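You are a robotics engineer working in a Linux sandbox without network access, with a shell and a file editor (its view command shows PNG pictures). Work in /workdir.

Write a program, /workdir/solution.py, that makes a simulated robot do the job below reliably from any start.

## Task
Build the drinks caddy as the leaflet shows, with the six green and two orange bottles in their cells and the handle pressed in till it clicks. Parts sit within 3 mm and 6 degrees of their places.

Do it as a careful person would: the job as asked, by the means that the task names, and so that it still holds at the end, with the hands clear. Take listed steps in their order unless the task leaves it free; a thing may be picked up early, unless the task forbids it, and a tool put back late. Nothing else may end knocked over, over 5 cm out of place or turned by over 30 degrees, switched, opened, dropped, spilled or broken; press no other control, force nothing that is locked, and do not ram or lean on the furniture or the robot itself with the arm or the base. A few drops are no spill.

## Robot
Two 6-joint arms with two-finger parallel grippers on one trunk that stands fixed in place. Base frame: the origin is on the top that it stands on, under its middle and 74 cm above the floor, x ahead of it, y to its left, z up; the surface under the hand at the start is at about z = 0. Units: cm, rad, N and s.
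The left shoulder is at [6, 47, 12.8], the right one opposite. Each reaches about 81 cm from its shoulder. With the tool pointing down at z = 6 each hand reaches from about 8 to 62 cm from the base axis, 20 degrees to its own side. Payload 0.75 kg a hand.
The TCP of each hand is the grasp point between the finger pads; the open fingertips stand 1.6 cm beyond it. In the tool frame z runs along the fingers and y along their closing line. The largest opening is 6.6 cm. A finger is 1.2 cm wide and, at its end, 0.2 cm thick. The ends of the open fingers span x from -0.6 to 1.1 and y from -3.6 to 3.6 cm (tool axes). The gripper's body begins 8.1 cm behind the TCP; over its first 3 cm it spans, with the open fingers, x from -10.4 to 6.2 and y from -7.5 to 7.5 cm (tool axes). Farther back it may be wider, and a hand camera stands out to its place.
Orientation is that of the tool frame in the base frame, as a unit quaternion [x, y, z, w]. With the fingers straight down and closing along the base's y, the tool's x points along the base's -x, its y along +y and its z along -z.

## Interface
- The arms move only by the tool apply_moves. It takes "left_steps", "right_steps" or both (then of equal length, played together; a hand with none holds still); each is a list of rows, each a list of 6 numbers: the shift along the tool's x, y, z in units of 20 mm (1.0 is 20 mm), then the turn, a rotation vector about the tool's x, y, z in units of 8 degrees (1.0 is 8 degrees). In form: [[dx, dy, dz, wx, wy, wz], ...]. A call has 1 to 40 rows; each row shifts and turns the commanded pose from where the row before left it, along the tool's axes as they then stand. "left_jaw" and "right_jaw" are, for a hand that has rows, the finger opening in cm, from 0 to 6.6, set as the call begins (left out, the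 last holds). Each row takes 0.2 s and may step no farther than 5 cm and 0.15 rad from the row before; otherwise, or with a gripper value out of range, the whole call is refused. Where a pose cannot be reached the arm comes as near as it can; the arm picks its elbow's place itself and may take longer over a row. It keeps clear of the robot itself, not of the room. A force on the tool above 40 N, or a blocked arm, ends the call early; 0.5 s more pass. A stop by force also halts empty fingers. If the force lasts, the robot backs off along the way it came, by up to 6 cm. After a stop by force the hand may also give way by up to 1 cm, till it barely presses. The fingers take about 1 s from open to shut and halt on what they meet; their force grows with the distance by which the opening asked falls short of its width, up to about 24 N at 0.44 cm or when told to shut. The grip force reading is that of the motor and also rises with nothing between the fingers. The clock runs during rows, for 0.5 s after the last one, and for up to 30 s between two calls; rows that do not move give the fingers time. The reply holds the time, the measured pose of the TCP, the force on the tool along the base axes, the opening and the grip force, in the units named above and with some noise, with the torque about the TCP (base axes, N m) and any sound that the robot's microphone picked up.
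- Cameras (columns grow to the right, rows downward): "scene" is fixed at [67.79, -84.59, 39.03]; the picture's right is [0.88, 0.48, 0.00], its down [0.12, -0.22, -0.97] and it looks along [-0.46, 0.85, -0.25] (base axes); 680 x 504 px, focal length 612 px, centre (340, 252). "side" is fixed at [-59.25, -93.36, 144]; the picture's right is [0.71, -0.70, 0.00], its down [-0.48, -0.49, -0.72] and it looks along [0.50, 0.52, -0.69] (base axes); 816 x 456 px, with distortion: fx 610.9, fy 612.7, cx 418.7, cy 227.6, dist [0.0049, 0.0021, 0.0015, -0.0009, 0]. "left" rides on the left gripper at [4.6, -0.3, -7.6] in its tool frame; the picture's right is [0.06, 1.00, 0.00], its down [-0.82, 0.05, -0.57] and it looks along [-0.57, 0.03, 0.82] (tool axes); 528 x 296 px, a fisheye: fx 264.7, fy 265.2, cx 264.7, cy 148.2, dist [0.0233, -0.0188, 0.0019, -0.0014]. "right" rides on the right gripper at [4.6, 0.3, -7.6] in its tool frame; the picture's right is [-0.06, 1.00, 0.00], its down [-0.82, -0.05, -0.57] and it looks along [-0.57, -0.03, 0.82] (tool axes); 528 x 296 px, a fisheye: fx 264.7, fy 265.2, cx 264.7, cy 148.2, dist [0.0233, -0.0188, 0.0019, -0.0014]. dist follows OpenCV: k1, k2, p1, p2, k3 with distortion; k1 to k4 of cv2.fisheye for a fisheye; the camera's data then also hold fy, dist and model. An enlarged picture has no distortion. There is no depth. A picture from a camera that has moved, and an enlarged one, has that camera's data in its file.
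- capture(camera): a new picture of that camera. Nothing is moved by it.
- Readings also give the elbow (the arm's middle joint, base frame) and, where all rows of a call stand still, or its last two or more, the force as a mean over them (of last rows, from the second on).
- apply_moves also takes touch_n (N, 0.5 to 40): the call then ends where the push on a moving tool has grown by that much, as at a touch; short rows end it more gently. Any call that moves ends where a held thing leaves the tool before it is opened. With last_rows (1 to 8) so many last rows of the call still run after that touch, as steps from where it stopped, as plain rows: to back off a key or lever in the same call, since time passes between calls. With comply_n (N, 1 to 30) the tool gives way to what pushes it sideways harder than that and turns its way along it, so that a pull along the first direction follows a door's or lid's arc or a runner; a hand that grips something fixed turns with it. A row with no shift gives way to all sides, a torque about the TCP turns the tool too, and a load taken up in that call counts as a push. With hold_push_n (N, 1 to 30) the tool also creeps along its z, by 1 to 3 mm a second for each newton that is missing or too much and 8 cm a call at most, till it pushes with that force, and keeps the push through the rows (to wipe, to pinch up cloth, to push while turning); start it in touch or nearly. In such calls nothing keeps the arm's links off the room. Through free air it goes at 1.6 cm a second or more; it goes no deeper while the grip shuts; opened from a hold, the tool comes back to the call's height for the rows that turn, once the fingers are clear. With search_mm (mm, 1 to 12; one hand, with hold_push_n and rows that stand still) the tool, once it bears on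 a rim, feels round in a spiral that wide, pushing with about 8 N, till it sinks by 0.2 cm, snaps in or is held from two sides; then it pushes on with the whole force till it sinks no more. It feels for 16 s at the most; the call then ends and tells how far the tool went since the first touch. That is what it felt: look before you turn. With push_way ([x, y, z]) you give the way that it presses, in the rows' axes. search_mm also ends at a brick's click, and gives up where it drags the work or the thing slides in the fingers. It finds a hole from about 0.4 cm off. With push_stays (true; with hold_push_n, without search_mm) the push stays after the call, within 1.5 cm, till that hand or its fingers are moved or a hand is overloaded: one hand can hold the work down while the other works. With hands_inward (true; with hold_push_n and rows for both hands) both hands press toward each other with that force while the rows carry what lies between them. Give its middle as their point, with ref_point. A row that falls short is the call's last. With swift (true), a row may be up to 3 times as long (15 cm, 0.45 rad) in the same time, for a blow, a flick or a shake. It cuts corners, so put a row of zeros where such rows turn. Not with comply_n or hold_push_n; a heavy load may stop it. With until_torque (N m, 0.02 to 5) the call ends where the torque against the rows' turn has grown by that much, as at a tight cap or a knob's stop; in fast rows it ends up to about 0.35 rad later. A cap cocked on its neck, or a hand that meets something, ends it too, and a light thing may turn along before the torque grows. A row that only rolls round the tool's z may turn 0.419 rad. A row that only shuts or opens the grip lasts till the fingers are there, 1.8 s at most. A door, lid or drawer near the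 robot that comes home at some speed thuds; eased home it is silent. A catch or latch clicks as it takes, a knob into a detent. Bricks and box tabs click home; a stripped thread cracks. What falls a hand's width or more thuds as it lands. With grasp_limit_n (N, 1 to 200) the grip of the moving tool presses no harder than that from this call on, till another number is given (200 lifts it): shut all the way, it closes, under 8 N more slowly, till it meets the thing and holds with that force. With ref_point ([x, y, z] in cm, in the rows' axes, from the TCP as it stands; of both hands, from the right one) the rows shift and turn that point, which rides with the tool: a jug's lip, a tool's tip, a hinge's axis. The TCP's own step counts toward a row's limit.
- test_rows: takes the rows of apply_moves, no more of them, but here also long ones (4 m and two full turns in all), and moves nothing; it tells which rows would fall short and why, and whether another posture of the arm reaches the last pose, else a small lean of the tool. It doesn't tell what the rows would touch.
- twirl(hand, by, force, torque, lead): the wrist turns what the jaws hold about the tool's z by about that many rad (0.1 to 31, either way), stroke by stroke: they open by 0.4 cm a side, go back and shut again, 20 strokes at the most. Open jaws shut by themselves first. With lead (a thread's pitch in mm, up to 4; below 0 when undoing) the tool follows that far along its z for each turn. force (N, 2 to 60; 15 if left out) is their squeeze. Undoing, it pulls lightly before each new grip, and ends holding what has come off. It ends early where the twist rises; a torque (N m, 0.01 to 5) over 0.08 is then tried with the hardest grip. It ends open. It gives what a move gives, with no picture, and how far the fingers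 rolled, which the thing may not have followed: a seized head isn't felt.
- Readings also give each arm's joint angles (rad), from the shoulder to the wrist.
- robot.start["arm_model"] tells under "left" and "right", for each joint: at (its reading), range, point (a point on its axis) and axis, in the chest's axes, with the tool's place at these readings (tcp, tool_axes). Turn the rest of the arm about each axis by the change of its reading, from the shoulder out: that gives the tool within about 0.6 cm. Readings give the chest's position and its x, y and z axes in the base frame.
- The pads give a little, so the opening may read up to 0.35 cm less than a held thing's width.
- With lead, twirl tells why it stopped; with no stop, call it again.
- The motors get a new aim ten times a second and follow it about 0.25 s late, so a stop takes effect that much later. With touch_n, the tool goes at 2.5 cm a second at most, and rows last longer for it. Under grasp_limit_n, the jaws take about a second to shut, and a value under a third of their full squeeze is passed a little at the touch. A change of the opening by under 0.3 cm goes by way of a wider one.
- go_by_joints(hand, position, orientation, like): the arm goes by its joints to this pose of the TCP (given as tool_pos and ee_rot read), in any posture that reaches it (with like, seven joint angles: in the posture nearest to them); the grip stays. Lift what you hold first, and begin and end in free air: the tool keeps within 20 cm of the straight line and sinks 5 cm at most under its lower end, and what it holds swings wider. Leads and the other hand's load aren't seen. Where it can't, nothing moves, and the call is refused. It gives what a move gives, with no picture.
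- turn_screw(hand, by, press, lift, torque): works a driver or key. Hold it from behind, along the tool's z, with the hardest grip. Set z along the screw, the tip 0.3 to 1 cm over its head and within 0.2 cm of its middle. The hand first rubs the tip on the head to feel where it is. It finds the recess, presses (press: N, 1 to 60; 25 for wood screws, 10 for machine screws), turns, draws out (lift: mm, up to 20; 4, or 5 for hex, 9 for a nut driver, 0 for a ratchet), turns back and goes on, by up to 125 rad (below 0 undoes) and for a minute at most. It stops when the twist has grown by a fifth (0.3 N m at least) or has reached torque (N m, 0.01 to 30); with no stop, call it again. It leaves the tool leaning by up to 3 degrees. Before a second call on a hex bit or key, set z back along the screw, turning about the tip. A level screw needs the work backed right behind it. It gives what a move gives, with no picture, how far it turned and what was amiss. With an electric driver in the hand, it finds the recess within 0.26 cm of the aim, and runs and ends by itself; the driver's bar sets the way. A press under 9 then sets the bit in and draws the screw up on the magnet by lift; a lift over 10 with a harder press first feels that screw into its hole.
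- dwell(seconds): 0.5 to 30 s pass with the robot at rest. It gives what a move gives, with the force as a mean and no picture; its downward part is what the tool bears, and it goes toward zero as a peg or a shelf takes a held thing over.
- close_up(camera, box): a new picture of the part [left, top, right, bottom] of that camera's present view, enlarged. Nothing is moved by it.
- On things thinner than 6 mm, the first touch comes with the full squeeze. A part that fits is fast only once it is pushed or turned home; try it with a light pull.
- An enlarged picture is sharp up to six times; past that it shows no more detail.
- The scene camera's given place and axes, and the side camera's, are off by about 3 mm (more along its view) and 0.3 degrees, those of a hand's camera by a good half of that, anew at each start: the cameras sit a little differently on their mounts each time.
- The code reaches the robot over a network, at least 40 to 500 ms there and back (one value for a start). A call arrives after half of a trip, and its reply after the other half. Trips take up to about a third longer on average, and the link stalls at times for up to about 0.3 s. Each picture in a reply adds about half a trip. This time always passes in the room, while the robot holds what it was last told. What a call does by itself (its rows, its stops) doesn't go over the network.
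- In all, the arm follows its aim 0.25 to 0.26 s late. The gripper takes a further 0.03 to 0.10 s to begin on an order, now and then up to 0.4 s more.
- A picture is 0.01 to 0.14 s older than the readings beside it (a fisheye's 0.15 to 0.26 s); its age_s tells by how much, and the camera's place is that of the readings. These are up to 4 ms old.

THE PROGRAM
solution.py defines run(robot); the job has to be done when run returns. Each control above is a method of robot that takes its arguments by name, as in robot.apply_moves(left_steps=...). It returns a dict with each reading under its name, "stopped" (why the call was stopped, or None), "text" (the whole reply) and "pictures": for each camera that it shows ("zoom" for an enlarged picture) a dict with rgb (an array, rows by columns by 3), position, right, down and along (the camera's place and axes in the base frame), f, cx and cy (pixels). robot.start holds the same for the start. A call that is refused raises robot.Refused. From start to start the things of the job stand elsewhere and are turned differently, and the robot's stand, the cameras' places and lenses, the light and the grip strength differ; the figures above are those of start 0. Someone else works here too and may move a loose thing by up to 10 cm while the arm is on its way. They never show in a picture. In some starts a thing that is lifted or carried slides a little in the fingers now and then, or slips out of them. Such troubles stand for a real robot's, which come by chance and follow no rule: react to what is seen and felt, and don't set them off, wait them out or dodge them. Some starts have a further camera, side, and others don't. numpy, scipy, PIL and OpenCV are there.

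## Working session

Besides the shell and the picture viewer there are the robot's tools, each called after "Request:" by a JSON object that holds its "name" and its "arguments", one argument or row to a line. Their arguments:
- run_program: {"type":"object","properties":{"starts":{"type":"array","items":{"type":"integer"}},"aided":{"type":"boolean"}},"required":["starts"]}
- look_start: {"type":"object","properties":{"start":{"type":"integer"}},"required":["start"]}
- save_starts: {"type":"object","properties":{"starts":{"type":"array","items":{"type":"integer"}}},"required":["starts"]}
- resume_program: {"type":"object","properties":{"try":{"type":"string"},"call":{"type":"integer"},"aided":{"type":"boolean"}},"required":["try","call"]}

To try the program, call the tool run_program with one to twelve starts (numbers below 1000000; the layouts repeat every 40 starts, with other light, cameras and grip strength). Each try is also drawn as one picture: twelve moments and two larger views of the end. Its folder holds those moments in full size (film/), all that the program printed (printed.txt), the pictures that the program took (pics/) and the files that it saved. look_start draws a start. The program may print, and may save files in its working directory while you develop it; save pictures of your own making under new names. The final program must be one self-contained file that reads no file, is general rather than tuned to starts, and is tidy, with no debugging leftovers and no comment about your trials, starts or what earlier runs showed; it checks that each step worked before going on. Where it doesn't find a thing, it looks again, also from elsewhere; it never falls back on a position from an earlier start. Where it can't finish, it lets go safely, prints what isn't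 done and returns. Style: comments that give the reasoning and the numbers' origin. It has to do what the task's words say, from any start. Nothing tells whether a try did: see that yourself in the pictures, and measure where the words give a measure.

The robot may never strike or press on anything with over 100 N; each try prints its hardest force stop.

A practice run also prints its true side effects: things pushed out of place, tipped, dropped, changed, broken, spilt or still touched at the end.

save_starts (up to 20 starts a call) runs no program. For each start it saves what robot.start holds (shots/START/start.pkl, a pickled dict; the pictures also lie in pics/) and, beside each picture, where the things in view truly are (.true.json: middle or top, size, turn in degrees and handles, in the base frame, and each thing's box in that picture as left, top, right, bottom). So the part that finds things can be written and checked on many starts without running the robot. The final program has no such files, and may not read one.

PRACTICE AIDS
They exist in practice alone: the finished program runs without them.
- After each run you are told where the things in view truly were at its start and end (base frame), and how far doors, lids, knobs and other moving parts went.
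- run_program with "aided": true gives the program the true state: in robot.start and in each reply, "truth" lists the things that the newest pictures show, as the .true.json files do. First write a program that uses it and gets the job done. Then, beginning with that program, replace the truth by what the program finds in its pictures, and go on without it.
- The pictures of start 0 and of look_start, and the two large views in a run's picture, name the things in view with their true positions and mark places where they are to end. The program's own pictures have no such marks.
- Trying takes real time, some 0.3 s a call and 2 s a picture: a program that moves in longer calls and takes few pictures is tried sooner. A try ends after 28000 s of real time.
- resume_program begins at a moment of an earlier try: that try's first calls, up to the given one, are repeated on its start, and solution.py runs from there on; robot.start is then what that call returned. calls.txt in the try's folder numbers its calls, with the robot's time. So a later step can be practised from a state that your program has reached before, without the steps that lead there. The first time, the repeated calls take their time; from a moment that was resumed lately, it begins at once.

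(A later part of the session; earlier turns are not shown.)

```bash
cd /workdir; cat src/j_build.py
```

```text
# --------------------------------------------------------------------------
# The job
# --------------------------------------------------------------------------

# Where a hand looks round from, above everything on the table: distance from its shoulder, and the
# bearings of the arm and of the camera toward the middle. Each round looks from other places.
SURVEY_HEIGHT = 34
ROUNDS = (((38, 55, 30), (27, 80, 75), (24, 40, 30), (11, 0, 80), (11, 0, 35), (11, 0, -5)),
          ((24, 10, 15), (36, 15, 70), (37, 45, 110), (36, 70, 20), (22, 75, -15), (13, 30, 55)))
PARKED = (11, 0, 35)
LIFT = 2.2                      # how far a part is lifted clear of its seat before it is carried off
CONTACT = 7.0                   # N upward; in free air, friction alone reads up to about 3
BARRED = 50.0                   # added to the cost of a grip that the robot would refuse, so that it comes last
SETBACKS = 7                    # how many things may go wrong in a row before the job is given up


def raised_posture(arm, reach, waist, bearing):
    inward = -np.sign(arm.kinematics.shoulder[1]) * DEG
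    place = turn(inward * waist * Z) @ (reach, 0, SURVEY_HEIGHT - arm.kinematics.shoulder[2])
    return arm.kinematics.solve(pose(place, pointing(inward * bearing, 0.0)))


def sits_well(part):
    """Whether a part is within the task's 3 mm and 6 degrees of its seat."""
    miss = apply(part.local, part.shape.middle) - apply(part.seat.local, part.shape.middle)
    return norm(miss) < 0.3 and part.local[2, 2] > np.cos(6 * DEG)


class Builder:
    def __init__(self, robot):
        self.world = World(robot)
        self.steps = []
        self.setbacks, self.fewest_undone = 0, np.inf   # setbacks count from the last progress
        self.under_way = []                             # the moves that have been begun, the latest last
        self.visits = collections.Counter()             # how often each part has been set down

    # ---- looking

    def survey(self, posts):
        """Views from the fixed cameras, and from each free hand at each of the posts."""
        world, shots = self.world, []

        def capture(camera):
            picture = world.robot.capture(camera=camera.name)["pictures"][camera.name]
            camera.learn_tint(picture)
            shots.append((picture, camera, [arm.tool.angles for arm in world.arms]))

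        for arm in world.arms:
            for post in () if arm.held else posts:
                with contextlib.suppress(Trouble):
                    self.raise_to(arm, post)
                    capture(world.cameras[arm.side])
            self.park()
        for camera in world.fixed_cameras if posts else world.cameras.values():
            capture(camera)
        return [View(*shot) for shot in shots]

    def look_round(self):
        """Makes sure where everything is: at a glance if that will do, else from more and more places."""
        world, views = self.world, []
        for posts in ((),) * bool(world.known()) + ROUNDS:
            views += self.survey(posts)
            confirm(world, views, world.free_standing())
            find_missing(world, views)
            self.record('survey')  #DEV
            if not world.missing():
                return
        raise Trouble("the %s can't be found" % world.missing()[0].name)

    def record(self, what):  #DEV
        keep('state', what, [(t.name, t.known, t.pose) for t in self.world.things], {n: c.pose for n, c in self.world.cameras.items()}, self.world.robot_balls())  #DEV

    def views_of(self, points, fixed=True):
        """Enlarged views of some points, by the hands' cameras and perhaps the fixed ones."""
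        views = [self.world.shoot(camera, points) for camera in self.world.cameras.values() if fixed or camera.arm]
        return [view for view in views if view]

    def check_scene(self, move):
        """Just before a grip: is the part still there, and everything else?"""
        world, part = self.world, move.part
        views = [world.shoot(camera, part.points() if camera.arm is move.arm else None)
                 for camera in world.cameras.values() if camera.arm is not move.arm.other]
        views = [view for view in views if view]
        # A thing that is hard to see from here must not hold up the job over and over.
        confirm(world, views, world.free_standing() if self.setbacks < 2 else [part.parent or part])
        if part.parent and part.known:
            track(world, views, part, part, (evenly(0.03, 0.003), evenly(0.6, 0.06)))
        self.record('before ' + part.name)  #DEV
        if world.missing():
            raise Trouble("the %s isn't where it was" % world.missing()[0].name)

    def check_part(self, move, nudge, fixed=True):
        """Measures the part, held or let go, against its seat's holder, which may have been nudged so far."""
        world, part, holders = self.world, move.part, [move.seat.holder] * bool(move.seat.holder)
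        views = self.views_of(np.vstack([part.points()] + [holder.points()[::6] for holder in holders]), fixed)
        confirm(world, views, holders, nudge)
        if move.arm.held:
            seen = track(world, views, part, move.arm.hold, (gripped(0.05, 0.01), gripped(0.6, 0.1), gripped(1.5, 0.3)))
        else:
            seen = track(world, views, part, part, (standing(0.15, 0.003), evenly(0.8, 0.08)))
        self.record(('load ' if move.arm.held else 'after ') + part.name)  #DEV
        note('  miss', self.miss(move), 'hold', twist_of(move.arm.hold.local) / evenly(1, DEG))  #DEV
        if world.missing():
            raise Trouble("the %s isn't where it was" % world.missing()[0].name)
        return seen

    def miss(self, move):  #DEV
        return twist_of(inverse(move.over_seat(0)) @ move.part.pose) / evenly(1, DEG)  #DEV

    # ---- getting about

    def travel(self, arm, goal):
        if not arm.reaches(goal, -0.6 * JOINT_SLACK):
            raise Trouble("the %s arm can't reach that far" % arm.side)
        if not arm.anchored:
            arm.anchor()
        length = effort(arm.tool.angles, goal)
        if length > 0.3:
            vias = route(self.world, arm, goal)
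            if not vias:
                raise Trouble("there is no free way for the %s arm" % arm.side)
            arm.follow(vias, BRISK if length > 15 else CAREFUL)

    def travel_to_any(self, arm, goals):
        for goal in goals[:-1]:
            with contextlib.suppress(Trouble):
                return self.travel(arm, goal)
        self.travel(arm, goals[-1])

    def raise_to(self, arm, post):
        arm.opening = OPEN
        self.travel(arm, raised_posture(arm, *post))

    def park(self):
        """Draws back the free hands, the higher one first."""
        for arm in sorted(self.world.arms, key=lambda arm: -arm.tool.pose[2, 3]):
            with contextlib.suppress(Trouble):
                if not arm.held and effort(arm.tool.angles, raised_posture(arm, *PARKED)) > 3:
                    self.raise_to(arm, PARKED)

    def watch(self, move):
        """Posts the other hand where its camera will see the part over its seat."""
        world, watcher, holder = self.world, move.arm.other, move.seat.holder or self.world.caddy
        groups = [apply(move.over_seat(move.seat.depth + HOVER), move.part.shape.balls[:, :3]), holder.points()[::6]]
        watcher.opening = OPEN
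        self.travel_to_any(watcher, [*lookouts(world, watcher, groups, move.busy(), [move.part, holder])[:4],
                                     raised_posture(watcher, *PARKED)])

    def make_way(self, move):
        """Takes the other hand, with what it holds, well clear of a move."""
        world, arm = self.world, move.arm.other
        postures = postures_near(arm, arm.tool.angles, 300, 40, np.random.default_rng(0))
        room = world.gaps(arm.balls(postures, load=arm.load()), np.vstack(move.busy()) + (0, 0, 0, 3), [arm.held]).min(1)
        self.travel_to_any(arm, postures[np.argsort(effort(postures, arm.tool.angles) - 20 * room)[:4]])

    # ---- one move

    def take(self, move):
        arm, part = move.arm, move.part
        arm.opening = part.handling.opening
        self.under_way.append(move)
        for _ in range(3):
            self.travel(arm, arm.solve(move.grip_pose() @ BACK_OFF))
            self.check_scene(move)
            if norm((move.grip_pose() @ BACK_OFF - arm.tool.pose)[:3, 3]) < 1.2:
                break
        arm.settle(move.grip_pose() @ BACK_OFF, 0.35, tries=2)
        arm.glide(move.grip_pose() @ pose(-2.8 * Z))
        arm.glide(move.grip_pose())
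        arm.settle(move.grip_pose(), 0.15)
        # The pads centre the part along their closing line; the rest of the miss stays in the hold.
        slid = twist_of(inverse(arm.tool.pose) @ move.grip_pose()) * (1, 0, 1, 0, 1, 0)
        arm.set_jaws(0.0)
        note('grip', part.name, arm.width, slid, twist_of(inverse(arm.tool.pose) @ move.grip_pose()))  #DEV
        if not arm.grips(part):
            raise Trouble("the fingers missed the " + part.name)
        arm.take_hold(part, move.grip, twist_pose(slid))
        arm.glide(shifted(arm.tool.pose, (move.origin.depth + LIFT) * Z))

    def bring(self, move):
        """Carries the part to its seat, and stops for a look while it is still above what the holder holds."""
        arm, hover = move.arm, move.seat.depth + HOVER
        top = max([hover] + [2 * part.shape.half[2] + 1.7 for part in self.world.contents(move.seat.holder)])
        goals = arm.solve(arm.holding_at(move.over_seat(np.linspace(top, hover, 5))))
        room = self.world.gaps(arm.balls(goals), arm.other.balls()[0], [move.part]).min(1)
        fit = arm.reaches(goals, 0.03) & (room > 1.5)
        self.travel(arm, goals[fit.argmax() if fit.any() else -1])

    def line_up(self, move, nudge):
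        """Looks and moves till the part hovers over its seat."""
        for first in (True, False, False):
            if not self.check_part(move, nudge if first else 0.01, fixed=first) and first:
                raise Trouble("the %s doesn't show in the fingers" % move.part.name)
            hover = move.over_seat(move.seat.depth + HOVER)
            if np.abs(move.part.points() - apply(hover, move.part.shape.balls[:, :3])).max() < 1.0:
                break
            self.travel(move.arm, move.arm.solve(move.arm.holding_at(hover)))

    def lower(self, move, height, sway=False, free=False):
        """Lowers the held part to a height over its seat, and tells whether it got there unhindered."""
        arm = move.arm
        if sway:
            heights = np.linspace(move.height(), height, move.part.handling.sway_rows + 1)[1:]
            arm.play(arm.sway(arm.solve(arm.holding_at(move.over_seat(heights)))), free)
        else:
            arm.glide(arm.holding_at(move.over_seat(height)), SLOW, free)
        note('  lower', height, self.miss(move), arm.force)  #DEV
        return move.height() - height < 1.0 and arm.force[2] < CONTACT

    def insert(self, move):
        """Lowers the part into its seat in short steps, and tells whether it went all the way."""
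        arm, part, depth = move.arm, move.part, move.seat.depth
        arm.clicked = False
        for height in (depth + 2.0, depth + 1.1, depth + 0.4):
            self.lower(move, height, free=True)
        # The slots have less play than the arm has error, so the part sways till it is past every rim.
        for height in np.arange(depth - 0.5, max(min(depth, RIM - FLOOR) - 1.7, 0.3), -0.8):
            if not self.lower(move, height, sway=True):
                return False
        if part.handling is not BOTTLE_HANDLING:
            # A long part that catches at one end pivots in the fingers, with too little force to be felt.
            self.check_part(move, 0.1, fixed=False)
            if part.pose[2, 2] < np.cos(3 * DEG):
                return False
        if not all(self.lower(move, level) for level in np.arange(0.4, height - 0.3, 1.1)[::-1]):
            return False
        if part.handling is BOTTLE_HANDLING:
            arm.settle(arm.holding_at(move.over_seat(0.35)), 0.12, tries=2)     # a cell has 2 mm of play each way
        if part is self.world.handle and move.seat.holder is self.world.caddy:
            return self.press_home(move)
        for height in (0.0, -0.3, -0.6, -0.9):
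            if not self.lower(move, height) or move.height() < 0.12:
                break
        return move.height() < 0.5

    def press_home(self, move):
        """Presses the handle in; its catches take at about 5 N, and twice that makes sure of both."""
        arm = move.arm
        for height in np.arange(-0.1, -2.6, -0.4):
            self.lower(move, height)
            if arm.force[2] > (10 if arm.clicked else 22):
                break
        self.lower(move, 0.0)
        return arm.clicked

    def deliver(self, move):
        arm, part = move.arm, move.part
        self.bring(move)
        for attempt in range(3):
            self.line_up(move, 0.2 if attempt else 0.03)
            if self.insert(move):
                break
            note('JAM', part.name)  #DEV
            arm.glide(shifted(arm.tool.pose, (move.seat.depth + HOVER - move.height()) * Z))
        else:
            raise Trouble("the %s won't go in" % part.name)
        arm.set_jaws(part.handling.opening)
        arm.held = None
        part.put_in(move.seat, move.leaving_turn)
        if move.seat is not move.origin:
            part.shunned.clear()
        self.visits[part, move.seat] += 1
        arm.glide(arm.tool.pose @ BACK_OFF)
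        self.under_way.pop()
        self.check_part(move, 0.2)

    # ---- when something has gone wrong

    def withdraw(self, move):
        """Frees a hand from where it got stuck: with its load straight up, without it back along the fingers."""
        arm = move.arm
        if arm.held and not arm.grips(arm.held):
            arm.held.placed, arm.held = False, None
        if arm.held:
            arm.glide(shifted(arm.tool.pose, max(0.5, FLOOR + PLATE_HEIGHT + 1 - arm.held.pose[2, 3]) * Z))
        else:
            arm.set_jaws(move.part.handling.opening)
            if self.world.gaps(arm.balls(), NO_BALLS).min() < 1.5:
                arm.glide(arm.tool.pose @ BACK_OFF)

    def recover(self):
        """Gets clear, looks round, and sets down the parts that are still held."""
        for move in self.under_way:
            with contextlib.suppress(Trouble):
                self.withdraw(move)
        self.under_way = [move for move in self.under_way if move.arm.held]
        self.park()
        self.look_round()
        while self.under_way:
            self.under_way[-1] = move = self.onward(self.under_way[-1])
            if not move.arm.other.held:
                self.watch(move)
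            self.deliver(move)

    def onward(self, move):
        """How to go on with a part in hand: to its seat once more, and after that back to where it came from."""
        held = np.where(np.arange(len(move.part.handling.grips)) == move.choice, 0, np.inf)
        for seat in (move.origin, move.seat) if move.resumed else (move.seat, move.origin):
            onward = Move(move.arm, move.part, seat, (held, [pose()] * len(held)),
                          grip_costs(self.world, move.arm, move.part, seat))
            onward.origin, onward.resumed = move.origin, True
            if np.isfinite(onward.cost):
                return onward
        raise Trouble("there is nowhere to put the " + move.part.name)

    def let_go(self, arm):
        """The last resort: lowers the load till something bears it, and opens."""
        with contextlib.suppress(Trouble):
            for _ in range(int(arm.held.points()[:, 2].min()) + 1):
                if arm.force[2] < CONTACT:
                    arm.glide(shifted(arm.tool.pose, -Z), SLOW, free=False)
        arm.set_jaws(arm.held.handling.opening)
        arm.held.put(arm.held.pose, evenly(0, 0))
        arm.held = None
        arm.glide(arm.tool.pose @ BACK_OFF)

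    # ---- the whole

    def plan_steps(self):
        """The leaflet's steps, each with its parts and their seats; the orange bottles fill the pair of cells at one end."""
        world, caddy = self.world, self.world.caddy
        end = 1 if caddy.pose[1, 0] < 0 else -1         # the caddy's ends are alike; the right one is nearer the bottles
        cells = [Seat(caddy, pose((end * x * PITCH, y * PITCH, FLOOR)), PLATE_HEIGHT)
                 for x in (-1.5, -0.5, 0.5, 1.5) for y in (-0.5, 0.5)]
        return [([world.long], [Seat(caddy, pose(FLOOR * Z), RIM - FLOOR)]),
                (world.shorts, [Seat(caddy, flat_pose(x, 0, np.pi / 2, FLOOR), RIM - FLOOR) for x in (-PITCH, 0, PITCH)]),
                (world.greens, cells[:6]), (world.oranges, cells[6:]),
                ([world.handle], [Seat(caddy, pose(SOCKET_FLOOR * Z), SOCKET_TOP - SOCKET_FLOOR)])]

    def next_move(self):
        """The next move of the first step that isn't done; None once all are."""
        for parts, seats in self.steps:
            seated = [part for part in parts if part.seat in seats]
            for part in seated:
                # The handle has clicked, so it is home and locked.
                if not sits_well(part) and part is not self.world.handle and self.visits[part, part.seat] < 3:
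                    return choose_move(self.world, [part], [part.seat], [])
            if len(seated) < len(parts):
                free = [seat for seat in seats if all(part.seat is not seat for part in seated)]
                return choose_move(self.world, [part for part in parts if part not in seated], free, seated)
        return None

    def allowed(self, move):
        """Next to its own base, the robot keeps more distance than the hand needs, so it is asked about the grip."""
        arm, tool = move.arm, move.grip_pose()
        outward = (tool[:3, 3] - arm.kinematics.shoulder) * (1, 1, 0)
        if norm(outward) > 23:
            return True
        if arm.opening != move.part.handling.opening:
            arm.set_jaws(move.part.handling.opening)
        return not arm.guarded(shifted(tool, -0.3 * unit(outward)))

    def has_way(self, move):
        """Whether the part, once lifted, can be carried to its seat; this is played through in the model alone."""
        world, arm, before = self.world, move.arm, self.world.estimator.snapshot()
        arm.tool.read(arm.solve(shifted(move.grip_pose(), (move.origin.depth + LIFT) * Z)))
        arm.other.tool.read(raised_posture(arm.other, *PARKED))
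        arm.take_hold(move.part, move.grip)
        if move.aside:
            move.aside.part.put(pose(), evenly(0, 0), arm.other.tool)
        way = route(world, arm, arm.solve(arm.holding_at(move.over_seat(move.seat.depth + HOVER))))
        world.estimator.restore(before)
        arm.held = None
        return bool(way)

    def carry_out(self, move):
        first = move.aside or move
        self.watch(first)
        self.take(first)
        if move.aside:
            self.park()
            self.make_way(move)
            self.take(move)
            self.deliver(move)
            self.watch(first)
        self.deliver(first)

    def work(self):
        self.steps = self.steps or self.plan_steps()
        for move in iter(self.next_move, None):
            note('MOVE', move.part.name, move.arm.side, move.cost, move.part.pose[:2, 3], move.seat.pose[:2, 3], move.grip[:3, 3], move.grip[:3, 2], bool(move.aside))  #DEV
            if move.cost < BARRED and not self.allowed(move):
                move.shun(BARRED, 0)
            elif move.cost < BARRED and not self.has_way(move):
                move.shun(EASY, np.pi)
            else:
                self.carry_out(move)
            if len(self.undone()) < self.fewest_undone:
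                self.setbacks, self.fewest_undone = 0, len(self.undone())

    def build(self):
        while self.setbacks < SETBACKS:
            try:
                self.recover()
                self.work()
                break
            except (Trouble, self.world.robot.Refused) as trouble:
                print("Setback:", trouble)
                self.setbacks += 1
                note('TROUBLE', trouble)  #DEV
                for move in self.under_way[-1:]:
                    move.shun(1.5, 15 * DEG)            # another time, the part is gripped from another direction
        for arm in self.world.arms:
            with contextlib.suppress(Trouble):
                if arm.held:
                    self.let_go(arm)
        self.park()

    def undone(self):
        """The names of the parts that aren't in their places."""
        seats = [seat for _, step_seats in self.steps for seat in step_seats]
        return [thing.name for thing in self.world.things if thing.handling and not (thing.seat in seats and sits_well(thing))]


def run(robot):
    builder = Builder(robot)
    builder.build()
    undone = builder.undone()
    print("Not in place: " + ", ".join(undone) if undone else "The caddy is built.")
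```

Request:
{"name": "run_program", "arguments": {
  "starts": [125,127,129,130,132,133,135,136,137,144,145,146]
}}

```text
start 125: the program ran to its end; ended at 1023 s after 517 calls; force stops 0; side effects: none; picture: runs/017_start125/film.png
truly, at the start (base frame, cm): drinks caddy middle [36.5, 2.8, 3.5], turned -87.0 degrees; long divider middle [39.7, 33.1, 4.3], turned -108.0 degrees; short divider middle [22.6, 38.5, 4.3], turned -108.0 degrees; short divider middle [28.3, 36.7, 4.3], turned -108.0 degrees; short divider middle [34.0, 34.9, 4.3], turned -108.0 degrees; lime soda bottle middle [40.8, -27.8, 7.6], turned -64.0 degrees; lime soda bottle middle [29.0, -20.4, 7.6], turned -99.0 degrees; lime soda bottle middle [42.9, -19.7, 7.6], turned 93.0 degrees; orange soda bottle middle [22.8, 2.7, 7.6], turned -37.0 degrees; lime soda bottle middle [43.0, -37.5, 7.6], turned -18.0 degrees; lime soda bottle middle [12.7, -10.2, 7.6], turned -128.0 degrees; lime soda bottle middle [56.5, -42.5, 7.6], turned 99.0 degrees; orange soda bottle middle [29.2, -32.3, 7.6], turned 79.0 degrees; caddy handle middle [51.7, -2.6, 11.2], turned -87.0 degrees; handle holder middle [51.7, -2.6, 2.0], turned -87.0 degrees; divider holder middle [31.2, 35.8, 1.3], turned -108.0 degrees
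truly, at the end (base frame, cm): drinks caddy middle [36.5, 2.9, 3.5], turned -87.0 degrees; long divider middle [36.5, 2.9, 4.6], turned 93.0 degrees; short divider middle [36.5, 2.9, 4.6], turned 2.0 degrees; short divider middle [36.8, -3.5, 4.6], turned -177.0 degrees; short divider middle [36.2, 9.3, 4.6], turned -177.0 degrees; lime soda bottle middle [40.0, -0.3, 8.7], turned -39.0 degrees; lime soda bottle middle [33.5, -0.2, 8.7], turned -89.0 degrees; lime soda bottle middle [33.2, 6.0, 8.7], turned 118.0 degrees; orange soda bottle middle [40.3, -6.4, 8.7], turned -57.0 degrees; lime soda bottle middle [32.8, 12.4, 8.7], turned -34.0 degrees; lime soda bottle middle [39.3, 12.7, 8.7], turned -72.0 degrees; lime soda bottle middle [39.5, 6.3, 8.7], turned 140.0 degrees; orange soda bottle middle [33.8, -6.7, 8.7], turned 105.0 degrees; caddy handle middle [36.5, 2.9, 13.4], turned -87.0 degrees; divider holder middle [31.3, 35.7, 1.3], turned -108.0 degrees
The caddy is built.

start 127: the program ran to its end; ended at 1055 s after 495 calls; force stops 0; side effects: none; picture: runs/017_start127/film.png
truly, at the start (base frame, cm): drinks caddy middle [32.2, 11.7, 3.5], turned -91.0 degrees; long divider middle [40.0, 45.7, 4.3], turned -74.0 degrees; short divider middle [22.7, 40.6, 4.3], turned -74.0 degrees; short divider middle [28.5, 42.3, 4.3], turned -74.0 degrees; short divider middle [34.3, 44.0, 4.3], turned -74.0 degrees; lime soda bottle middle [53.0, -24.6, 7.6], turned -56.0 degrees; lime soda bottle middle [15.8, -16.4, 7.6], turned -137.0 degrees; lime soda bottle middle [42.1, -20.9, 7.6], turned -50.0 degrees; orange soda bottle middle [15.0, -6.5, 7.6], turned 13.0 degrees; lime soda bottle middle [25.2, -15.5, 7.6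], turned 41.0 degrees; lime soda bottle middle [14.0, 7.1, 7.6], turned 131.0 degrees; lime soda bottle middle [46.6, -34.3, 7.6], turned -85.0 degrees; orange soda bottle middle [25.6, -42.6, 7.6], turned 72.0 degrees; caddy handle middle [49.6, 5.6, 11.2], turned -97.0 degrees; handle holder middle [49.6, 5.6, 2.0], turned -97.0 degrees; divider holder middle [31.4, 43.2, 1.3], turned -74.0 degrees
truly, at the end (base frame, cm): drinks caddy middle [32.2, 11.7, 3.5], turned -91.0 degrees; long divider middle [32.3, 11.7, 4.6], turned -91.0 degrees; short divider middle [32.3, 18.1, 4.6], turned -1.0 degrees; short divider middle [32.1, 5.3, 4.6], turned -1.0 degrees; short divider middle [32.3, 11.7, 4.6], turned -1.0 degrees; lime soda bottle middle [35.4, 8.5, 8.7], turned -4.0 degrees; lime soda bottle middle [35.6, 14.8, 8.7], turned -85.0 degrees; lime soda bottle middle [29.1, 15.0, 8.7], turned -58.0 degrees; orange soda bottle middle [35.3, 2.1, 8.7], turned -11.0 degrees; lime soda bottle middle [29.2, 21.4, 8.7], turned 78.0 degrees; lime soda bottle middle [35.6, 21.1, 8.7], turned 168.0 degrees; lime soda bottle middle [28.9, 8.6, 8.7], turned -63.0 degrees; orange soda bottle middle [28.8, 2.2, 8.7], turned 122.0 degrees; caddy handle middle [32.2, 11.7, 13.4], turned -91.0 degrees; divider holder middle [31.2, 43.1, 1.3], turned -73.0 degrees
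The caddy is built.

start 129: the program ran to its end; ended at 1016 s after 493 calls; force stops 0; side effects: none; picture: runs/017_start129/film.png
truly, at the start (base frame, cm): drinks caddy middle [21.8, 8.7, 3.5], turned 92.0 degrees; long divider middle [39.7, 36.9, 4.3], turned -81.0 degrees; short divider middle [21.9, 34.2, 4.3], turned -81.0 degrees; short divider middle [27.8, 35.1, 4.3], turned -81.0 degrees; short divider middle [33.7, 36.0, 4.3], turned -81.0 degrees; lime soda bottle middle [21.6, -17.5, 7.6], turned 32.0 degrees; lime soda bottle middle [47.9, -32.4, 7.6], turned 177.0 degrees; lime soda bottle middle [16.1, -30.7, 7.6], turned -158.0 degrees; orange soda bottle middle [60.5, -9.5, 7.6], turned -173.0 degrees; lime soda bottle middle [12.6, -13.2, 7.6], turned -102.0 degrees; lime soda bottle middle [31.9, -17.2, 7.6], turned 35.0 degrees; lime soda bottle middle [18.3, -59.7, 7.6], turned 176.0 degrees; orange soda bottle middle [32.5, -34.3, 7.6], turned 138.0 degrees; caddy handle middle [44.6, -1.1, 11.2], turned -92.0 degrees; handle holder middle [44.6, -1.1, 2.0], turned -92.0 degrees; divider holder middle [30.8, 35.6, 1.3], turned -81.0 degrees
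truly, at the end (base frame, cm): drinks caddy middle [21.8, 8.7, 3.5], turned 92.0 degrees; long divider middle [21.8, 8.7, 4.6], turned -88.0 degrees; short divider middle [21.8, 8.7, 4.6], turned 2.0 degrees; short divider middle [21.6, 15.1, 4.6], turned 2.0 degrees; short divider middle [22.0, 2.4, 4.6], turned -178.0 degrees; lime soda bottle middle [18.1, 18.2, 8.7], turned -34.0 degrees; lime soda bottle middle [18.6, 5.4, 8.7], turned -145.0 degrees; lime soda bottle middle [25.2, 5.6, 8.7], turned -118.0 degrees; orange soda bottle middle [25.3, -0.5, 8.7], turned -163.0 degrees; lime soda bottle middle [24.7, 18.3, 8.7], turned -123.0 degrees; lime soda bottle middle [18.6, 11.9, 8.7], turned 59.0 degrees; lime soda bottle middle [25.1, 12.0, 8.7], turned -100.0 degrees; orange soda bottle middle [19.0, -0.9, 8.7], turned 177.0 degrees; caddy handle middle [21.8, 8.7, 13.4], turned -88.0 degrees; divider holder middle [30.7, 35.6, 1.3], turned -82.0 degrees
The caddy is built.

start 130: the program ran to its end; ended at 1543 s after 679 calls; force stops 0; side effects: none; picture: runs/017_start130/film.png
truly, at the start (base frame, cm): drinks caddy middle [23.7, 7.1, 3.5], turned -16.0 degrees; long divider middle [53.6, 36.3, 4.3], turned -88.0 degrees; short divider middle [35.6, 35.7, 4.3], turned -88.0 degrees; short divider middle [41.6, 35.9, 4.3], turned -88.0 degrees; short divider middle [47.6, 36.1, 4.3], turned -88.0 degrees; lime soda bottle middle [55.1, -40.3, 7.6], turned -166.0 degrees; lime soda bottle middle [38.9, -12.6, 7.6], turned -94.0 degrees; lime soda bottle middle [62.9, -20.7, 7.6], turned 80.0 degrees; orange soda bottle middle [33.6, -28.1, 7.6], turned 73.0 degrees; lime soda bottle middle [41.2, -46.8, 7.6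], turned -93.0 degrees; lime soda bottle middle [26.3, -12.7, 7.6], turned 47.0 degrees; lime soda bottle middle [54.4, -21.7, 7.6], turned -7.0 degrees; orange soda bottle middle [27.3, -39.8, 7.6], turned 13.0 degrees; caddy handle middle [51.1, 3.4, 11.2], turned -87.0 degrees; handle holder middle [51.1, 3.4, 2.0], turned -87.0 degrees; divider holder middle [44.6, 36.0, 1.3], turned -88.0 degrees
truly, at the end (base frame, cm): drinks caddy middle [23.7, 7.2, 3.5], turned -16.0 degrees; long divider middle [23.7, 7.2, 4.6], turned -16.0 degrees; short divider middle [17.6, 8.9, 4.6], turned -106.0 degrees; short divider middle [23.7, 7.1, 4.6], turned -106.0 degrees; short divider middle [29.8, 5.4, 4.6], turned -106.0 degrees; lime soda bottle middle [19.8, 5.0, 8.7], turned -159.0 degrees; lime soda bottle middle [13.8, 6.9, 8.7], turned -58.0 degrees; lime soda bottle middle [15.4, 12.9, 8.7], turned 101.0 degrees; orange soda bottle middle [34.0, 7.8, 8.7], turned 153.0 degrees; lime soda bottle middle [27.7, 9.5, 8.7], turned -11.0 degrees; lime soda bottle middle [21.4, 11.2, 8.7], turned 69.0 degrees; lime soda bottle middle [26.0, 3.3, 8.7], turned 31.0 degrees; orange soda bottle middle [32.0, 1.6, 8.7], turned 117.0 degrees; caddy handle middle [50.7, 4.3, 11.2], turned -87.0 degrees; divider holder middle [44.4, 36.0, 1.3], turned -89.0 degrees
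Setback: the right arm stopped: stopped in row 1 (right hand): the held thing left the tool; the commanded pose is now the measured one
Setback: there is no free way for the right arm
Setback: there is no free way for the right arm
Setback: there is no free way for the right arm
Setback: there is no free way for the right arm
Setback: there is no free way for the left arm
Setback: there is no free way for the left arm
Setback: the left arm stopped: stopped in row 10 (left hand): the held thing left the tool; the commanded pose is now the measured one
Not in place: handle

start 132: the program ran to its end; ended at 1405 s after 686 calls; force stops 0; side effects: none; picture: runs/017_start132/film.png
truly, at the start (base frame, cm): drinks caddy middle [24.8, 7.9, 3.5], turned -12.0 degrees; long divider middle [54.4, 37.9, 4.3], turned -87.0 degrees; short divider middle [36.4, 37.1, 4.3], turned -87.0 degrees; short divider middle [42.4, 37.4, 4.3], turned -87.0 degrees; short divider middle [48.4, 37.6, 4.3], turned -87.0 degrees; lime soda bottle middle [68.1, -17.4, 7.6], turned 88.0 degrees; lime soda bottle middle [22.9, -32.7, 7.6], turned -103.0 degrees; lime soda bottle middle [59.3, -40.5, 7.6], turned -69.0 degrees; orange soda bottle middle [8.0, -32.6, 7.6], turned -144.0 degrees; lime soda bottle middle [32.7, -27.2, 7.6], turned 103.0 degrees; lime soda bottle middle [51.2, -19.3, 7.6], turned 91.0 degrees; lime soda bottle middle [59.1, -22.0, 7.6], turned 70.0 degrees; orange soda bottle middle [38.4, -13.5, 7.6], turned 131.0 degrees; caddy handle middle [50.1, 3.2, 11.2], turned -90.0 degrees; handle holder middle [50.1, 3.2, 2.0], turned -90.0 degrees; folded orange t-shirt middle [19.0, -108.3, 3.1], turned -89.0 degrees
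truly, at the end (base frame, cm): drinks caddy middle [24.8, 8.0, 3.5], turned -12.0 degrees; long divider middle [24.8, 8.0, 4.6], turned -12.0 degrees; short divider middle [18.6, 9.3, 4.6], turned -102.0 degrees; short divider middle [24.8, 8.0, 4.6], turned -102.0 degrees; short divider middle [31.1, 6.6, 4.6], turned -102.0 degrees; lime soda bottle middle [28.6, 10.6, 8.7], turned 143.0 degrees; lime soda bottle middle [21.1, 5.6, 8.7], turned -92.0 degrees; lime soda bottle middle [27.2, 4.2, 8.7], turned 1.0 degrees; orange soda bottle middle [34.9, 9.3, 8.7], turned 178.0 degrees; lime soda bottle middle [14.8, 6.9, 8.7], turned 113.0 degrees; lime soda bottle middle [22.5, 11.9, 8.7], turned 102.0 degrees; lime soda bottle middle [16.2, 13.1, 8.7], turned 111.0 degrees; orange soda bottle middle [33.6, 2.8, 8.7], turned 112.0 degrees; caddy handle middle [24.8, 8.0, 13.4], turned -12.0 degrees; divider holder middle [45.1, 37.5, 1.3], turned -88.0 degrees
Setback: there is no free way for the right arm
Setback: there is no free way for the right arm
Setback: there is no free way for the right arm
Setback: there is no free way for the right arm
Setback: there is no free way for the left arm
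Setback: there is no free way for the left arm
The caddy is built.

start 133: the program ran to its end; ended at 1245 s after 531 calls; force stops 0; side effects: none; picture: runs/017_start133/film.png
truly, at the start (base frame, cm): drinks caddy middle [25.3, 20.0, 3.5], turned -63.0 degrees; long divider middle [45.3, 49.2, 4.3], turned -82.0 degrees; short divider middle [27.5, 46.8, 4.3], turned -82.0 degrees; short divider middle [33.4, 47.6, 4.3], turned -82.0 degrees; short divider middle [39.4, 48.4, 4.3], turned -82.0 degrees; lime soda bottle middle [24.8, -22.7, 7.6], turned 0.0 degrees; lime soda bottle middle [52.8, -23.7, 7.6], turned 47.0 degrees; lime soda bottle middle [33.3, -32.2, 7.6], turned -177.0 degrees; orange soda bottle middle [42.6, -35.2, 7.6], turned 179.0 degrees; lime soda bottle middle [21.9, -13.2, 7.6], turned -82.0 degrees; lime soda bottle middle [14.9, -4.4, 7.6], turned 97.0 degrees; lime soda bottle middle [51.5, -11.1, 7.6], turned -56.0 degrees; orange soda bottle middle [18.7, -34.3, 7.6], turned 122.0 degrees; caddy handle middle [45.8, 12.4, 11.2], turned -90.0 degrees; handle holder middle [45.8, 12.4, 2.0], turned -90.0 degrees; divider holder middle [36.4, 48.0, 1.3], turned -82.0 degrees
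truly, at the end (base frame, cm): drinks caddy middle [25.3, 20.1, 3.5], turned -63.0 degrees; long divider middle [25.3, 20.1, 4.6], turned -63.0 degrees; short divider middle [25.3, 20.1, 4.6], turned -153.0 degrees; short divider middle [28.3, 14.4, 4.6], turned -153.0 degrees; short divider middle [22.4, 25.7, 4.6], turned 27.0 degrees; lime soda bottle middle [29.5, 18.7, 8.7], turned 95.0 degrees; lime soda bottle middle [21.0, 21.6, 8.7], turned 22.0 degrees; lime soda bottle middle [18.3, 27.1, 8.7], turned -172.0 degrees; orange soda bottle middle [26.9, 10.2, 8.7], turned -146.0 degrees; lime soda bottle middle [23.9, 29.9, 8.7], turned -91.0 degrees; lime soda bottle middle [26.6, 24.2, 8.7], turned 87.0 degrees; lime soda bottle middle [24.2, 15.8, 8.7], turned -51.0 degrees; orange soda bottle middle [32.6, 13.2, 8.7], turned 131.0 degrees; caddy handle middle [25.3, 20.1, 13.4], turned -63.0 degrees; divider holder middle [36.3, 48.0, 1.3], turned -82.0 degrees
The caddy is built.

start 135: the program ran to its end; ended at 1020 s after 525 calls; force stops 0; side effects: none; picture: runs/017_start135/film.png
truly, at the start (base frame, cm): drinks caddy middle [23.3, 2.0, 3.5], turned -96.0 degrees; long divider middle [39.6, 33.0, 4.3], turned -98.0 degrees; short divider middle [21.8, 35.5, 4.3], turned -98.0 degrees; short divider middle [27.7, 34.7, 4.3], turned -98.0 degrees; short divider middle [33.7, 33.9, 4.3], turned -98.0 degrees; lime soda bottle middle [42.0, -17.9, 7.6], turned -33.0 degrees; lime soda bottle middle [28.5, -38.1, 7.6], turned 86.0 degrees; lime soda bottle middle [26.6, -49.3, 7.6], turned 117.0 degrees; orange soda bottle middle [40.5, 2.9, 7.6], turned -7.0 degrees; lime soda bottle middle [46.2, -28.5,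 7.6], turned 65.0 degrees; lime soda bottle middle [20.7, -20.0, 7.6], turned -54.0 degrees; lime soda bottle middle [65.3, -26.1, 7.6], turned 52.0 degrees; orange soda bottle middle [53.5, -37.4, 7.6], turned -32.0 degrees; caddy handle middle [55.9, 0.6, 11.2], turned -90.0 degrees; divider holder middle [30.7, 34.3, 1.3], turned -98.0 degrees; caddy leaflet middle [64.5, 42.9, 13.3], turned -90.0 degrees
truly, at the end (base frame, cm): drinks caddy middle [23.3, 2.2, 3.5], turned -96.0 degrees; long divider middle [23.3, 2.2, 4.6], turned -96.0 degrees; short divider middle [23.3, 2.2, 4.6], turned 173.0 degrees; short divider middle [24.1, 8.6, 4.6], turned 173.0 degrees; short divider middle [22.6, -4.1, 4.6], turned 174.0 degrees; lime soda bottle middle [26.1, -1.2, 8.7], turned -2.0 degrees; lime soda bottle middle [27.0, 5.0, 8.7], turned 132.0 degrees; lime soda bottle middle [19.9, -0.4, 8.7], turned 179.0 degrees; orange soda bottle middle [25.5, -7.6, 8.7], turned 9.0 degrees; lime soda bottle middle [20.5, 5.7, 8.7], turned 96.0 degrees; lime soda bottle middle [27.5, 11.2, 8.7], turned -68.0 degrees; lime soda bottle middle [21.2, 12.1, 8.7], turned 98.0 degrees; orange soda bottle middle [19.0, -6.7, 8.7], turned 14.0 degrees; caddy handle middle [23.3, 2.2, 13.4], turned -96.0 degrees; divider holder middle [30.6, 34.3, 1.3], turned -98.0 degrees
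The caddy is built.

start 136: the program ran to its end; ended at 1501 s after 678 calls; force stops 0; side effects: none; picture: runs/017_start136/film.png
truly, at the start (base frame, cm): drinks caddy middle [32.5, 18.9, 3.5], turned -99.0 degrees; long divider middle [46.6, 47.0, 4.3], turned -96.0 degrees; short divider middle [28.7, 48.8, 4.3], turned -96.0 degrees; short divider middle [34.7, 48.2, 4.3], turned -96.0 degrees; short divider middle [40.6, 47.6, 4.3], turned -96.0 degrees; lime soda bottle middle [63.3, 2.1, 7.6], turned 148.0 degrees; lime soda bottle middle [14.5, 6.3, 7.6], turned -81.0 degrees; lime soda bottle middle [41.5, -25.5, 7.6], turned -178.0 degrees; orange soda bottle middle [34.8, -16.7, 7.6], turned 140.0 degrees; lime soda bottle middle [7.4, -24.9, 7.6], turned -144.0 degrees; lime soda bottle middle [28.3, -28.4, 7.6], turned 175.0 degrees; lime soda bottle middle [53.6, -24.0, 7.6], turned -6.0 degrees; orange soda bottle middle [17.8, -5.3, 7.6], turned 136.0 degrees; caddy handle middle [50.4, 14.4, 11.2], turned -84.0 degrees; divider holder middle [37.6, 47.9, 1.3], turned -96.0 degrees; handle holder middle [50.4, 14.4, 2.0], turned -84.0 degrees
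truly, at the end (base frame, cm): drinks caddy middle [32.5, 18.9, 3.5], turned -99.0 degrees; long divider middle [32.5, 18.9, 4.6], turned 81.0 degrees; short divider middle [33.5, 25.2, 4.6], turned 171.0 degrees; short divider middle [32.5, 18.8, 4.6], turned 171.0 degrees; short divider middle [31.5, 12.5, 4.6], turned 171.0 degrees; lime soda bottle middle [20.9, 24.2, 2.7], turned 154.0 degrees; lime soda bottle middle [36.2, 21.5, 8.7], turned -38.0 degrees; lime soda bottle middle [35.2, 15.2, 8.7], turned 135.0 degrees; orange soda bottle middle [34.8, -16.7, 7.6], turned 140.0 degrees; lime soda bottle middle [36.9, 27.7, 8.7], turned -97.0 degrees; lime soda bottle middle [31.0, 28.8, 8.7], turned -92.0 degrees; lime soda bottle middle [28.7, 16.3, 8.7], turned 8.0 degrees; orange soda bottle middle [17.8, -5.3, 7.6], turned 136.0 degrees; caddy handle middle [55.4, 20.2, 4.6], turned -60.0 degrees; divider holder middle [37.7, 47.9, 1.3], turned -96.0 degrees
Setback: the right arm stopped: stopped in row 9 (right hand): the held thing left the tool; the commanded pose is now the measured one
Setback: the left arm stopped: stopped in row 1 (left hand): the held thing left the tool; the commanded pose is now the measured one
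Setback: the right arm stopped: stopped in row 1 (right hand): the held thing left the tool; the commanded pose is now the measured one
Setback: the right arm stopped: stopped in row 13 (right hand): the held thing left the tool; the commanded pose is now the measured one
Setback: the green bottle can't be found
Setback: the green bottle can't be found
Setback: the green bottle can't be found
Setback: the green bottle can't be found
Setback: the green bottle can't be found
Not in place: handle, green bottle, orange bottle, orange bottle

start 137: the program ran to its end; ended at 1300 s after 621 calls; force stops 0; side effects: none; picture: runs/017_start137/film.png
truly, at the start (base frame, cm): drinks caddy middle [24.0, 6.2, 3.5], turned -173.0 degrees; long divider middle [48.1, 30.8, 4.3], turned -89.0 degrees; short divider middle [30.1, 30.6, 4.3], turned -89.0 degrees; short divider middle [36.1, 30.6, 4.3], turned -89.0 degrees; short divider middle [42.1, 30.7, 4.3], turned -89.0 degrees; lime soda bottle middle [29.7, -54.5, 7.6], turned 90.0 degrees; lime soda bottle middle [19.5, -23.9, 7.6], turned -94.0 degrees; lime soda bottle middle [5.5, -28.3, 7.6], turned 68.0 degrees; orange soda bottle middle [59.2, -14.8, 7.6], turned -102.0 degrees; lime soda bottle middle [24.5, -12.3, 7.6], turned -102.0 degrees; lime soda bottle middle [12.3, -10.2, 7.6], turned 3.0 degrees; lime soda bottle middle [41.0, -32.7, 7.6], turned -17.0 degrees; orange soda bottle middle [30.1, -34.1, 7.6], turned 152.0 degrees; caddy handle middle [47.5, -2.5, 11.2], turned -98.0 degrees; handle holder middle [47.5, -2.5, 2.0], turned -98.0 degrees; divider holder middle [39.1, 30.7, 1.3], turned -89.0 degrees
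truly, at the end (base frame, cm): drinks caddy middle [24.0, 6.2, 3.5], turned -173.0 degrees; long divider middle [24.0, 6.2, 4.6], turned 7.0 degrees; short divider middle [30.3, 7.0, 4.6], turned -83.0 degrees; short divider middle [17.6, 5.4, 4.6], turned -83.0 degrees; short divider middle [24.0, 6.2, 4.6], turned -83.0 degrees; lime soda bottle middle [34.0, 4.2, 8.7], turned 179.0 degrees; lime soda bottle middle [26.7, 9.9, 8.7], turned -80.0 degrees; lime soda bottle middle [21.3, 2.8, 8.7], turned 68.0 degrees; orange soda bottle middle [13.9, 8.3, 8.7], turned -72.0 degrees; lime soda bottle middle [20.3, 9.0, 8.7], turned -102.0 degrees; lime soda bottle middle [33.0, 10.6, 8.7], turned 63.0 degrees; lime soda bottle middle [27.5, 3.4, 8.7], turned 27.0 degrees; orange soda bottle middle [14.6, 1.9, 8.7], turned -164.0 degrees; caddy handle middle [46.9, -2.5, 11.2], turned -98.0 degrees; divider holder middle [38.9, 30.7, 1.3], turned -89.0 degrees
Setback: there is no free way for the left arm
Setback: there is no free way for the left arm
Setback: there is no free way for the right arm
Setback: there is no free way for the right arm
Setback: there is no free way for the left arm
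Setback: there is no free way for the left arm
Setback: there is no free way for the right arm
Not in place: handle

start 144: the program ran to its end; ended at 1145 s after 516 calls; force stops 0; side effects: none; picture: runs/017_start144/film.png
truly, at the start (base frame, cm): drinks caddy middle [36.4, 0.5, 3.5], turned -95.0 degrees; long divider middle [40.6, 36.1, 4.3], turned -100.0 degrees; short divider middle [22.9, 39.4, 4.3], turned -100.0 degrees; short divider middle [28.8, 38.3, 4.3], turned -100.0 degrees; short divider middle [34.7, 37.2, 4.3], turned -100.0 degrees; lime soda bottle middle [67.4, -9.8, 7.6], turned 156.0 degrees; lime soda bottle middle [22.7, 9.3, 7.6], turned 50.0 degrees; lime soda bottle middle [63.1, -30.2, 7.6], turned 35.0 degrees; orange soda bottle middle [39.0, -31.1, 7.6], turned -68.0 degrees; lime soda bottle middle [52.6, -36.1, 7.6], turned 9.0 degrees; lime soda bottle middle [36.5, -41.2, 7.6], turned -85.0 degrees; lime soda bottle middle [20.0, -47.6, 7.6], turned -139.0 degrees; orange soda bottle middle [10.7, -20.3, 7.6], turned 132.0 degrees; caddy handle middle [51.0, -1.2, 11.2], turned -92.0 degrees; handle holder middle [51.0, -1.2, 2.0], turned -92.0 degrees; divider holder middle [31.7, 37.8, 1.3], turned -100.0 degrees
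truly, at the end (base frame, cm): drinks caddy middle [36.4, 0.5, 3.5], turned -95.0 degrees; long divider middle [36.4, 0.6, 4.6], turned -95.0 degrees; short divider middle [36.9, 6.9, 4.6], turned -5.0 degrees; short divider middle [36.3, 0.5, 4.6], turned -5.0 degrees; short divider middle [35.8, -5.8, 4.6], turned 175.0 degrees; lime soda bottle middle [40.5, 9.9, 8.7], turned -96.0 degrees; lime soda bottle middle [34.1, 10.2, 8.7], turned 67.0 degrees; lime soda bottle middle [39.9, 3.4, 8.7], turned 83.0 degrees; orange soda bottle middle [32.5, -8.5, 8.7], turned -36.0 degrees; lime soda bottle middle [39.2, -2.9, 8.7], turned 61.0 degrees; lime soda bottle middle [33.7, 4.2, 8.7], turned -37.0 degrees; lime soda bottle middle [33.0, -2.4, 8.7], turned -136.0 degrees; orange soda bottle middle [38.8, -9.3, 8.7], turned 105.0 degrees; caddy handle middle [36.4, 0.5, 13.4], turned -95.0 degrees; divider holder middle [31.6, 37.8, 1.3], turned -100.0 degrees
The caddy is built.

start 145: the program ran to its end; ended at 1452 s after 563 calls; force stops 0; side effects: none; picture: runs/017_start145/film.png
truly, at the start (base frame, cm): drinks caddy middle [29.6, -1.2, 3.5], turned -91.0 degrees; long divider middle [34.6, 32.2, 4.3], turned -124.0 degrees; short divider middle [19.6, 42.2, 4.3], turned -124.0 degrees; short divider middle [24.6, 38.9, 4.3], turned -124.0 degrees; short divider middle [29.6, 35.5, 4.3], turned -124.0 degrees; lime soda bottle middle [61.6, -19.4, 7.6], turned -5.0 degrees; lime soda bottle middle [15.2, -10.4, 7.6], turned -42.0 degrees; lime soda bottle middle [15.0, -19.9, 7.6], turned 141.0 degrees; orange soda bottle middle [34.8, -41.0, 7.6], turned 2.0 degrees; lime soda bottle middle [26.1, -50.8, 7.6],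 turned -43.0 degrees; lime soda bottle middle [42.3, -21.8, 7.6], turned 14.0 degrees; lime soda bottle middle [47.8, -33.8, 7.6], turned 167.0 degrees; orange soda bottle middle [24.5, -29.1, 7.6], turned 50.0 degrees; caddy handle middle [50.9, 2.0, 11.2], turned -71.0 degrees; handle holder middle [50.9, 2.0, 2.0], turned -71.0 degrees; divider holder middle [27.1, 37.2, 1.3], turned -124.0 degrees
truly, at the end (base frame, cm): drinks caddy middle [29.6, -1.1, 3.5], turned -91.0 degrees; long divider middle [29.6, -1.1, 4.6], turned 89.0 degrees; short divider middle [29.7, 5.3, 4.6], turned -1.0 degrees; short divider middle [29.5, -7.6, 4.6], turned 179.0 degrees; short divider middle [29.6, -1.1, 4.6], turned -1.0 degrees; lime soda bottle middle [32.8, 2.1, 8.7], turned 18.0 degrees; lime soda bottle middle [32.9, 8.4, 8.7], turned 10.0 degrees; lime soda bottle middle [26.4, -4.2, 8.7], turned 123.0 degrees; orange soda bottle middle [32.7, -10.8, 8.7], turned 54.0 degrees; lime soda bottle middle [26.4, 2.1, 8.7], turned 23.0 degrees; lime soda bottle middle [32.8, -4.4, 8.7], turned 35.0 degrees; lime soda bottle middle [26.6, 8.7, 8.7], turned -141.0 degrees; orange soda bottle middle [26.4, -10.6, 8.7], turned 72.0 degrees; caddy handle middle [29.6, -1.1, 13.4], turned -91.0 degrees; divider holder middle [26.8, 37.3, 1.3], turned -124.0 degrees
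Setback: the right arm stopped: stopped in row 7 (right hand): the held thing left the tool; the commanded pose is now the measured one
The caddy is built.

start 146: the program ran to its end; ended at 1189 s after 492 calls; force stops 0; side effects: none; picture: runs/017_start146/film.png
truly, at the start (base frame, cm): drinks caddy middle [20.0, 9.2, 3.5], turned 101.0 degrees; long divider middle [36.3, 35.3, 4.3], turned -112.0 degrees; short divider middle [19.7, 42.1, 4.3], turned -112.0 degrees; short divider middle [25.2, 39.9, 4.3], turned -112.0 degrees; short divider middle [30.8, 37.6, 4.3], turned -112.0 degrees; lime soda bottle middle [49.1, -16.8, 7.6], turned -143.0 degrees; lime soda bottle middle [34.5, -36.5, 7.6], turned -40.0 degrees; lime soda bottle middle [15.6, -23.8, 7.6], turned -17.0 degrees; orange soda bottle middle [66.2, -19.0, 7.6], turned 176.0 degrees; lime soda bottle middle [38.4, -11.8, 7.6], turned -78.0 degrees; lime soda bottle middle [11.3, -15.0, 7.6], turned 125.0 degrees; lime soda bottle middle [58.7, -31.9, 7.6], turned -116.0 degrees; orange soda bottle middle [29.0, -19.4, 7.6], turned 56.0 degrees; caddy handle middle [52.0, 12.4, 11.2], turned -70.0 degrees; handle holder middle [52.0, 12.4, 2.0], turned -70.0 degrees; divider holder middle [28.0, 38.7, 1.3], turned -112.0 degrees
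truly, at the end (base frame, cm): drinks caddy middle [20.0, 9.2, 3.5], turned 101.0 degrees; long divider middle [20.0, 9.2, 4.6], turned 101.0 degrees; short divider middle [18.7, 15.5, 4.6], turned -169.0 degrees; short divider middle [20.0, 9.2, 4.6], turned -168.0 degrees; short divider middle [21.2, 2.9, 4.6], turned -169.0 degrees; lime soda bottle middle [16.4, 11.8, 8.7], turned -79.0 degrees; lime soda bottle middle [17.5, 5.4, 8.7], turned 9.0 degrees; lime soda bottle middle [23.8, 6.8, 8.7], turned -13.0 degrees; orange soda bottle middle [25.1, 0.6, 8.7], turned -150.0 degrees; lime soda bottle middle [15.2, 18.0, 8.7], turned -59.0 degrees; lime soda bottle middle [21.4, 19.3, 8.7], turned 144.0 degrees; lime soda bottle middle [22.7, 12.9, 8.7], turned -67.0 degrees; orange soda bottle middle [18.8, -0.8, 8.7], turned 75.0 degrees; caddy handle middle [20.0, 9.2, 13.4], turned -79.0 degrees; divider holder middle [28.0, 38.7, 1.3], turned -113.0 degrees
The caddy is built.
```

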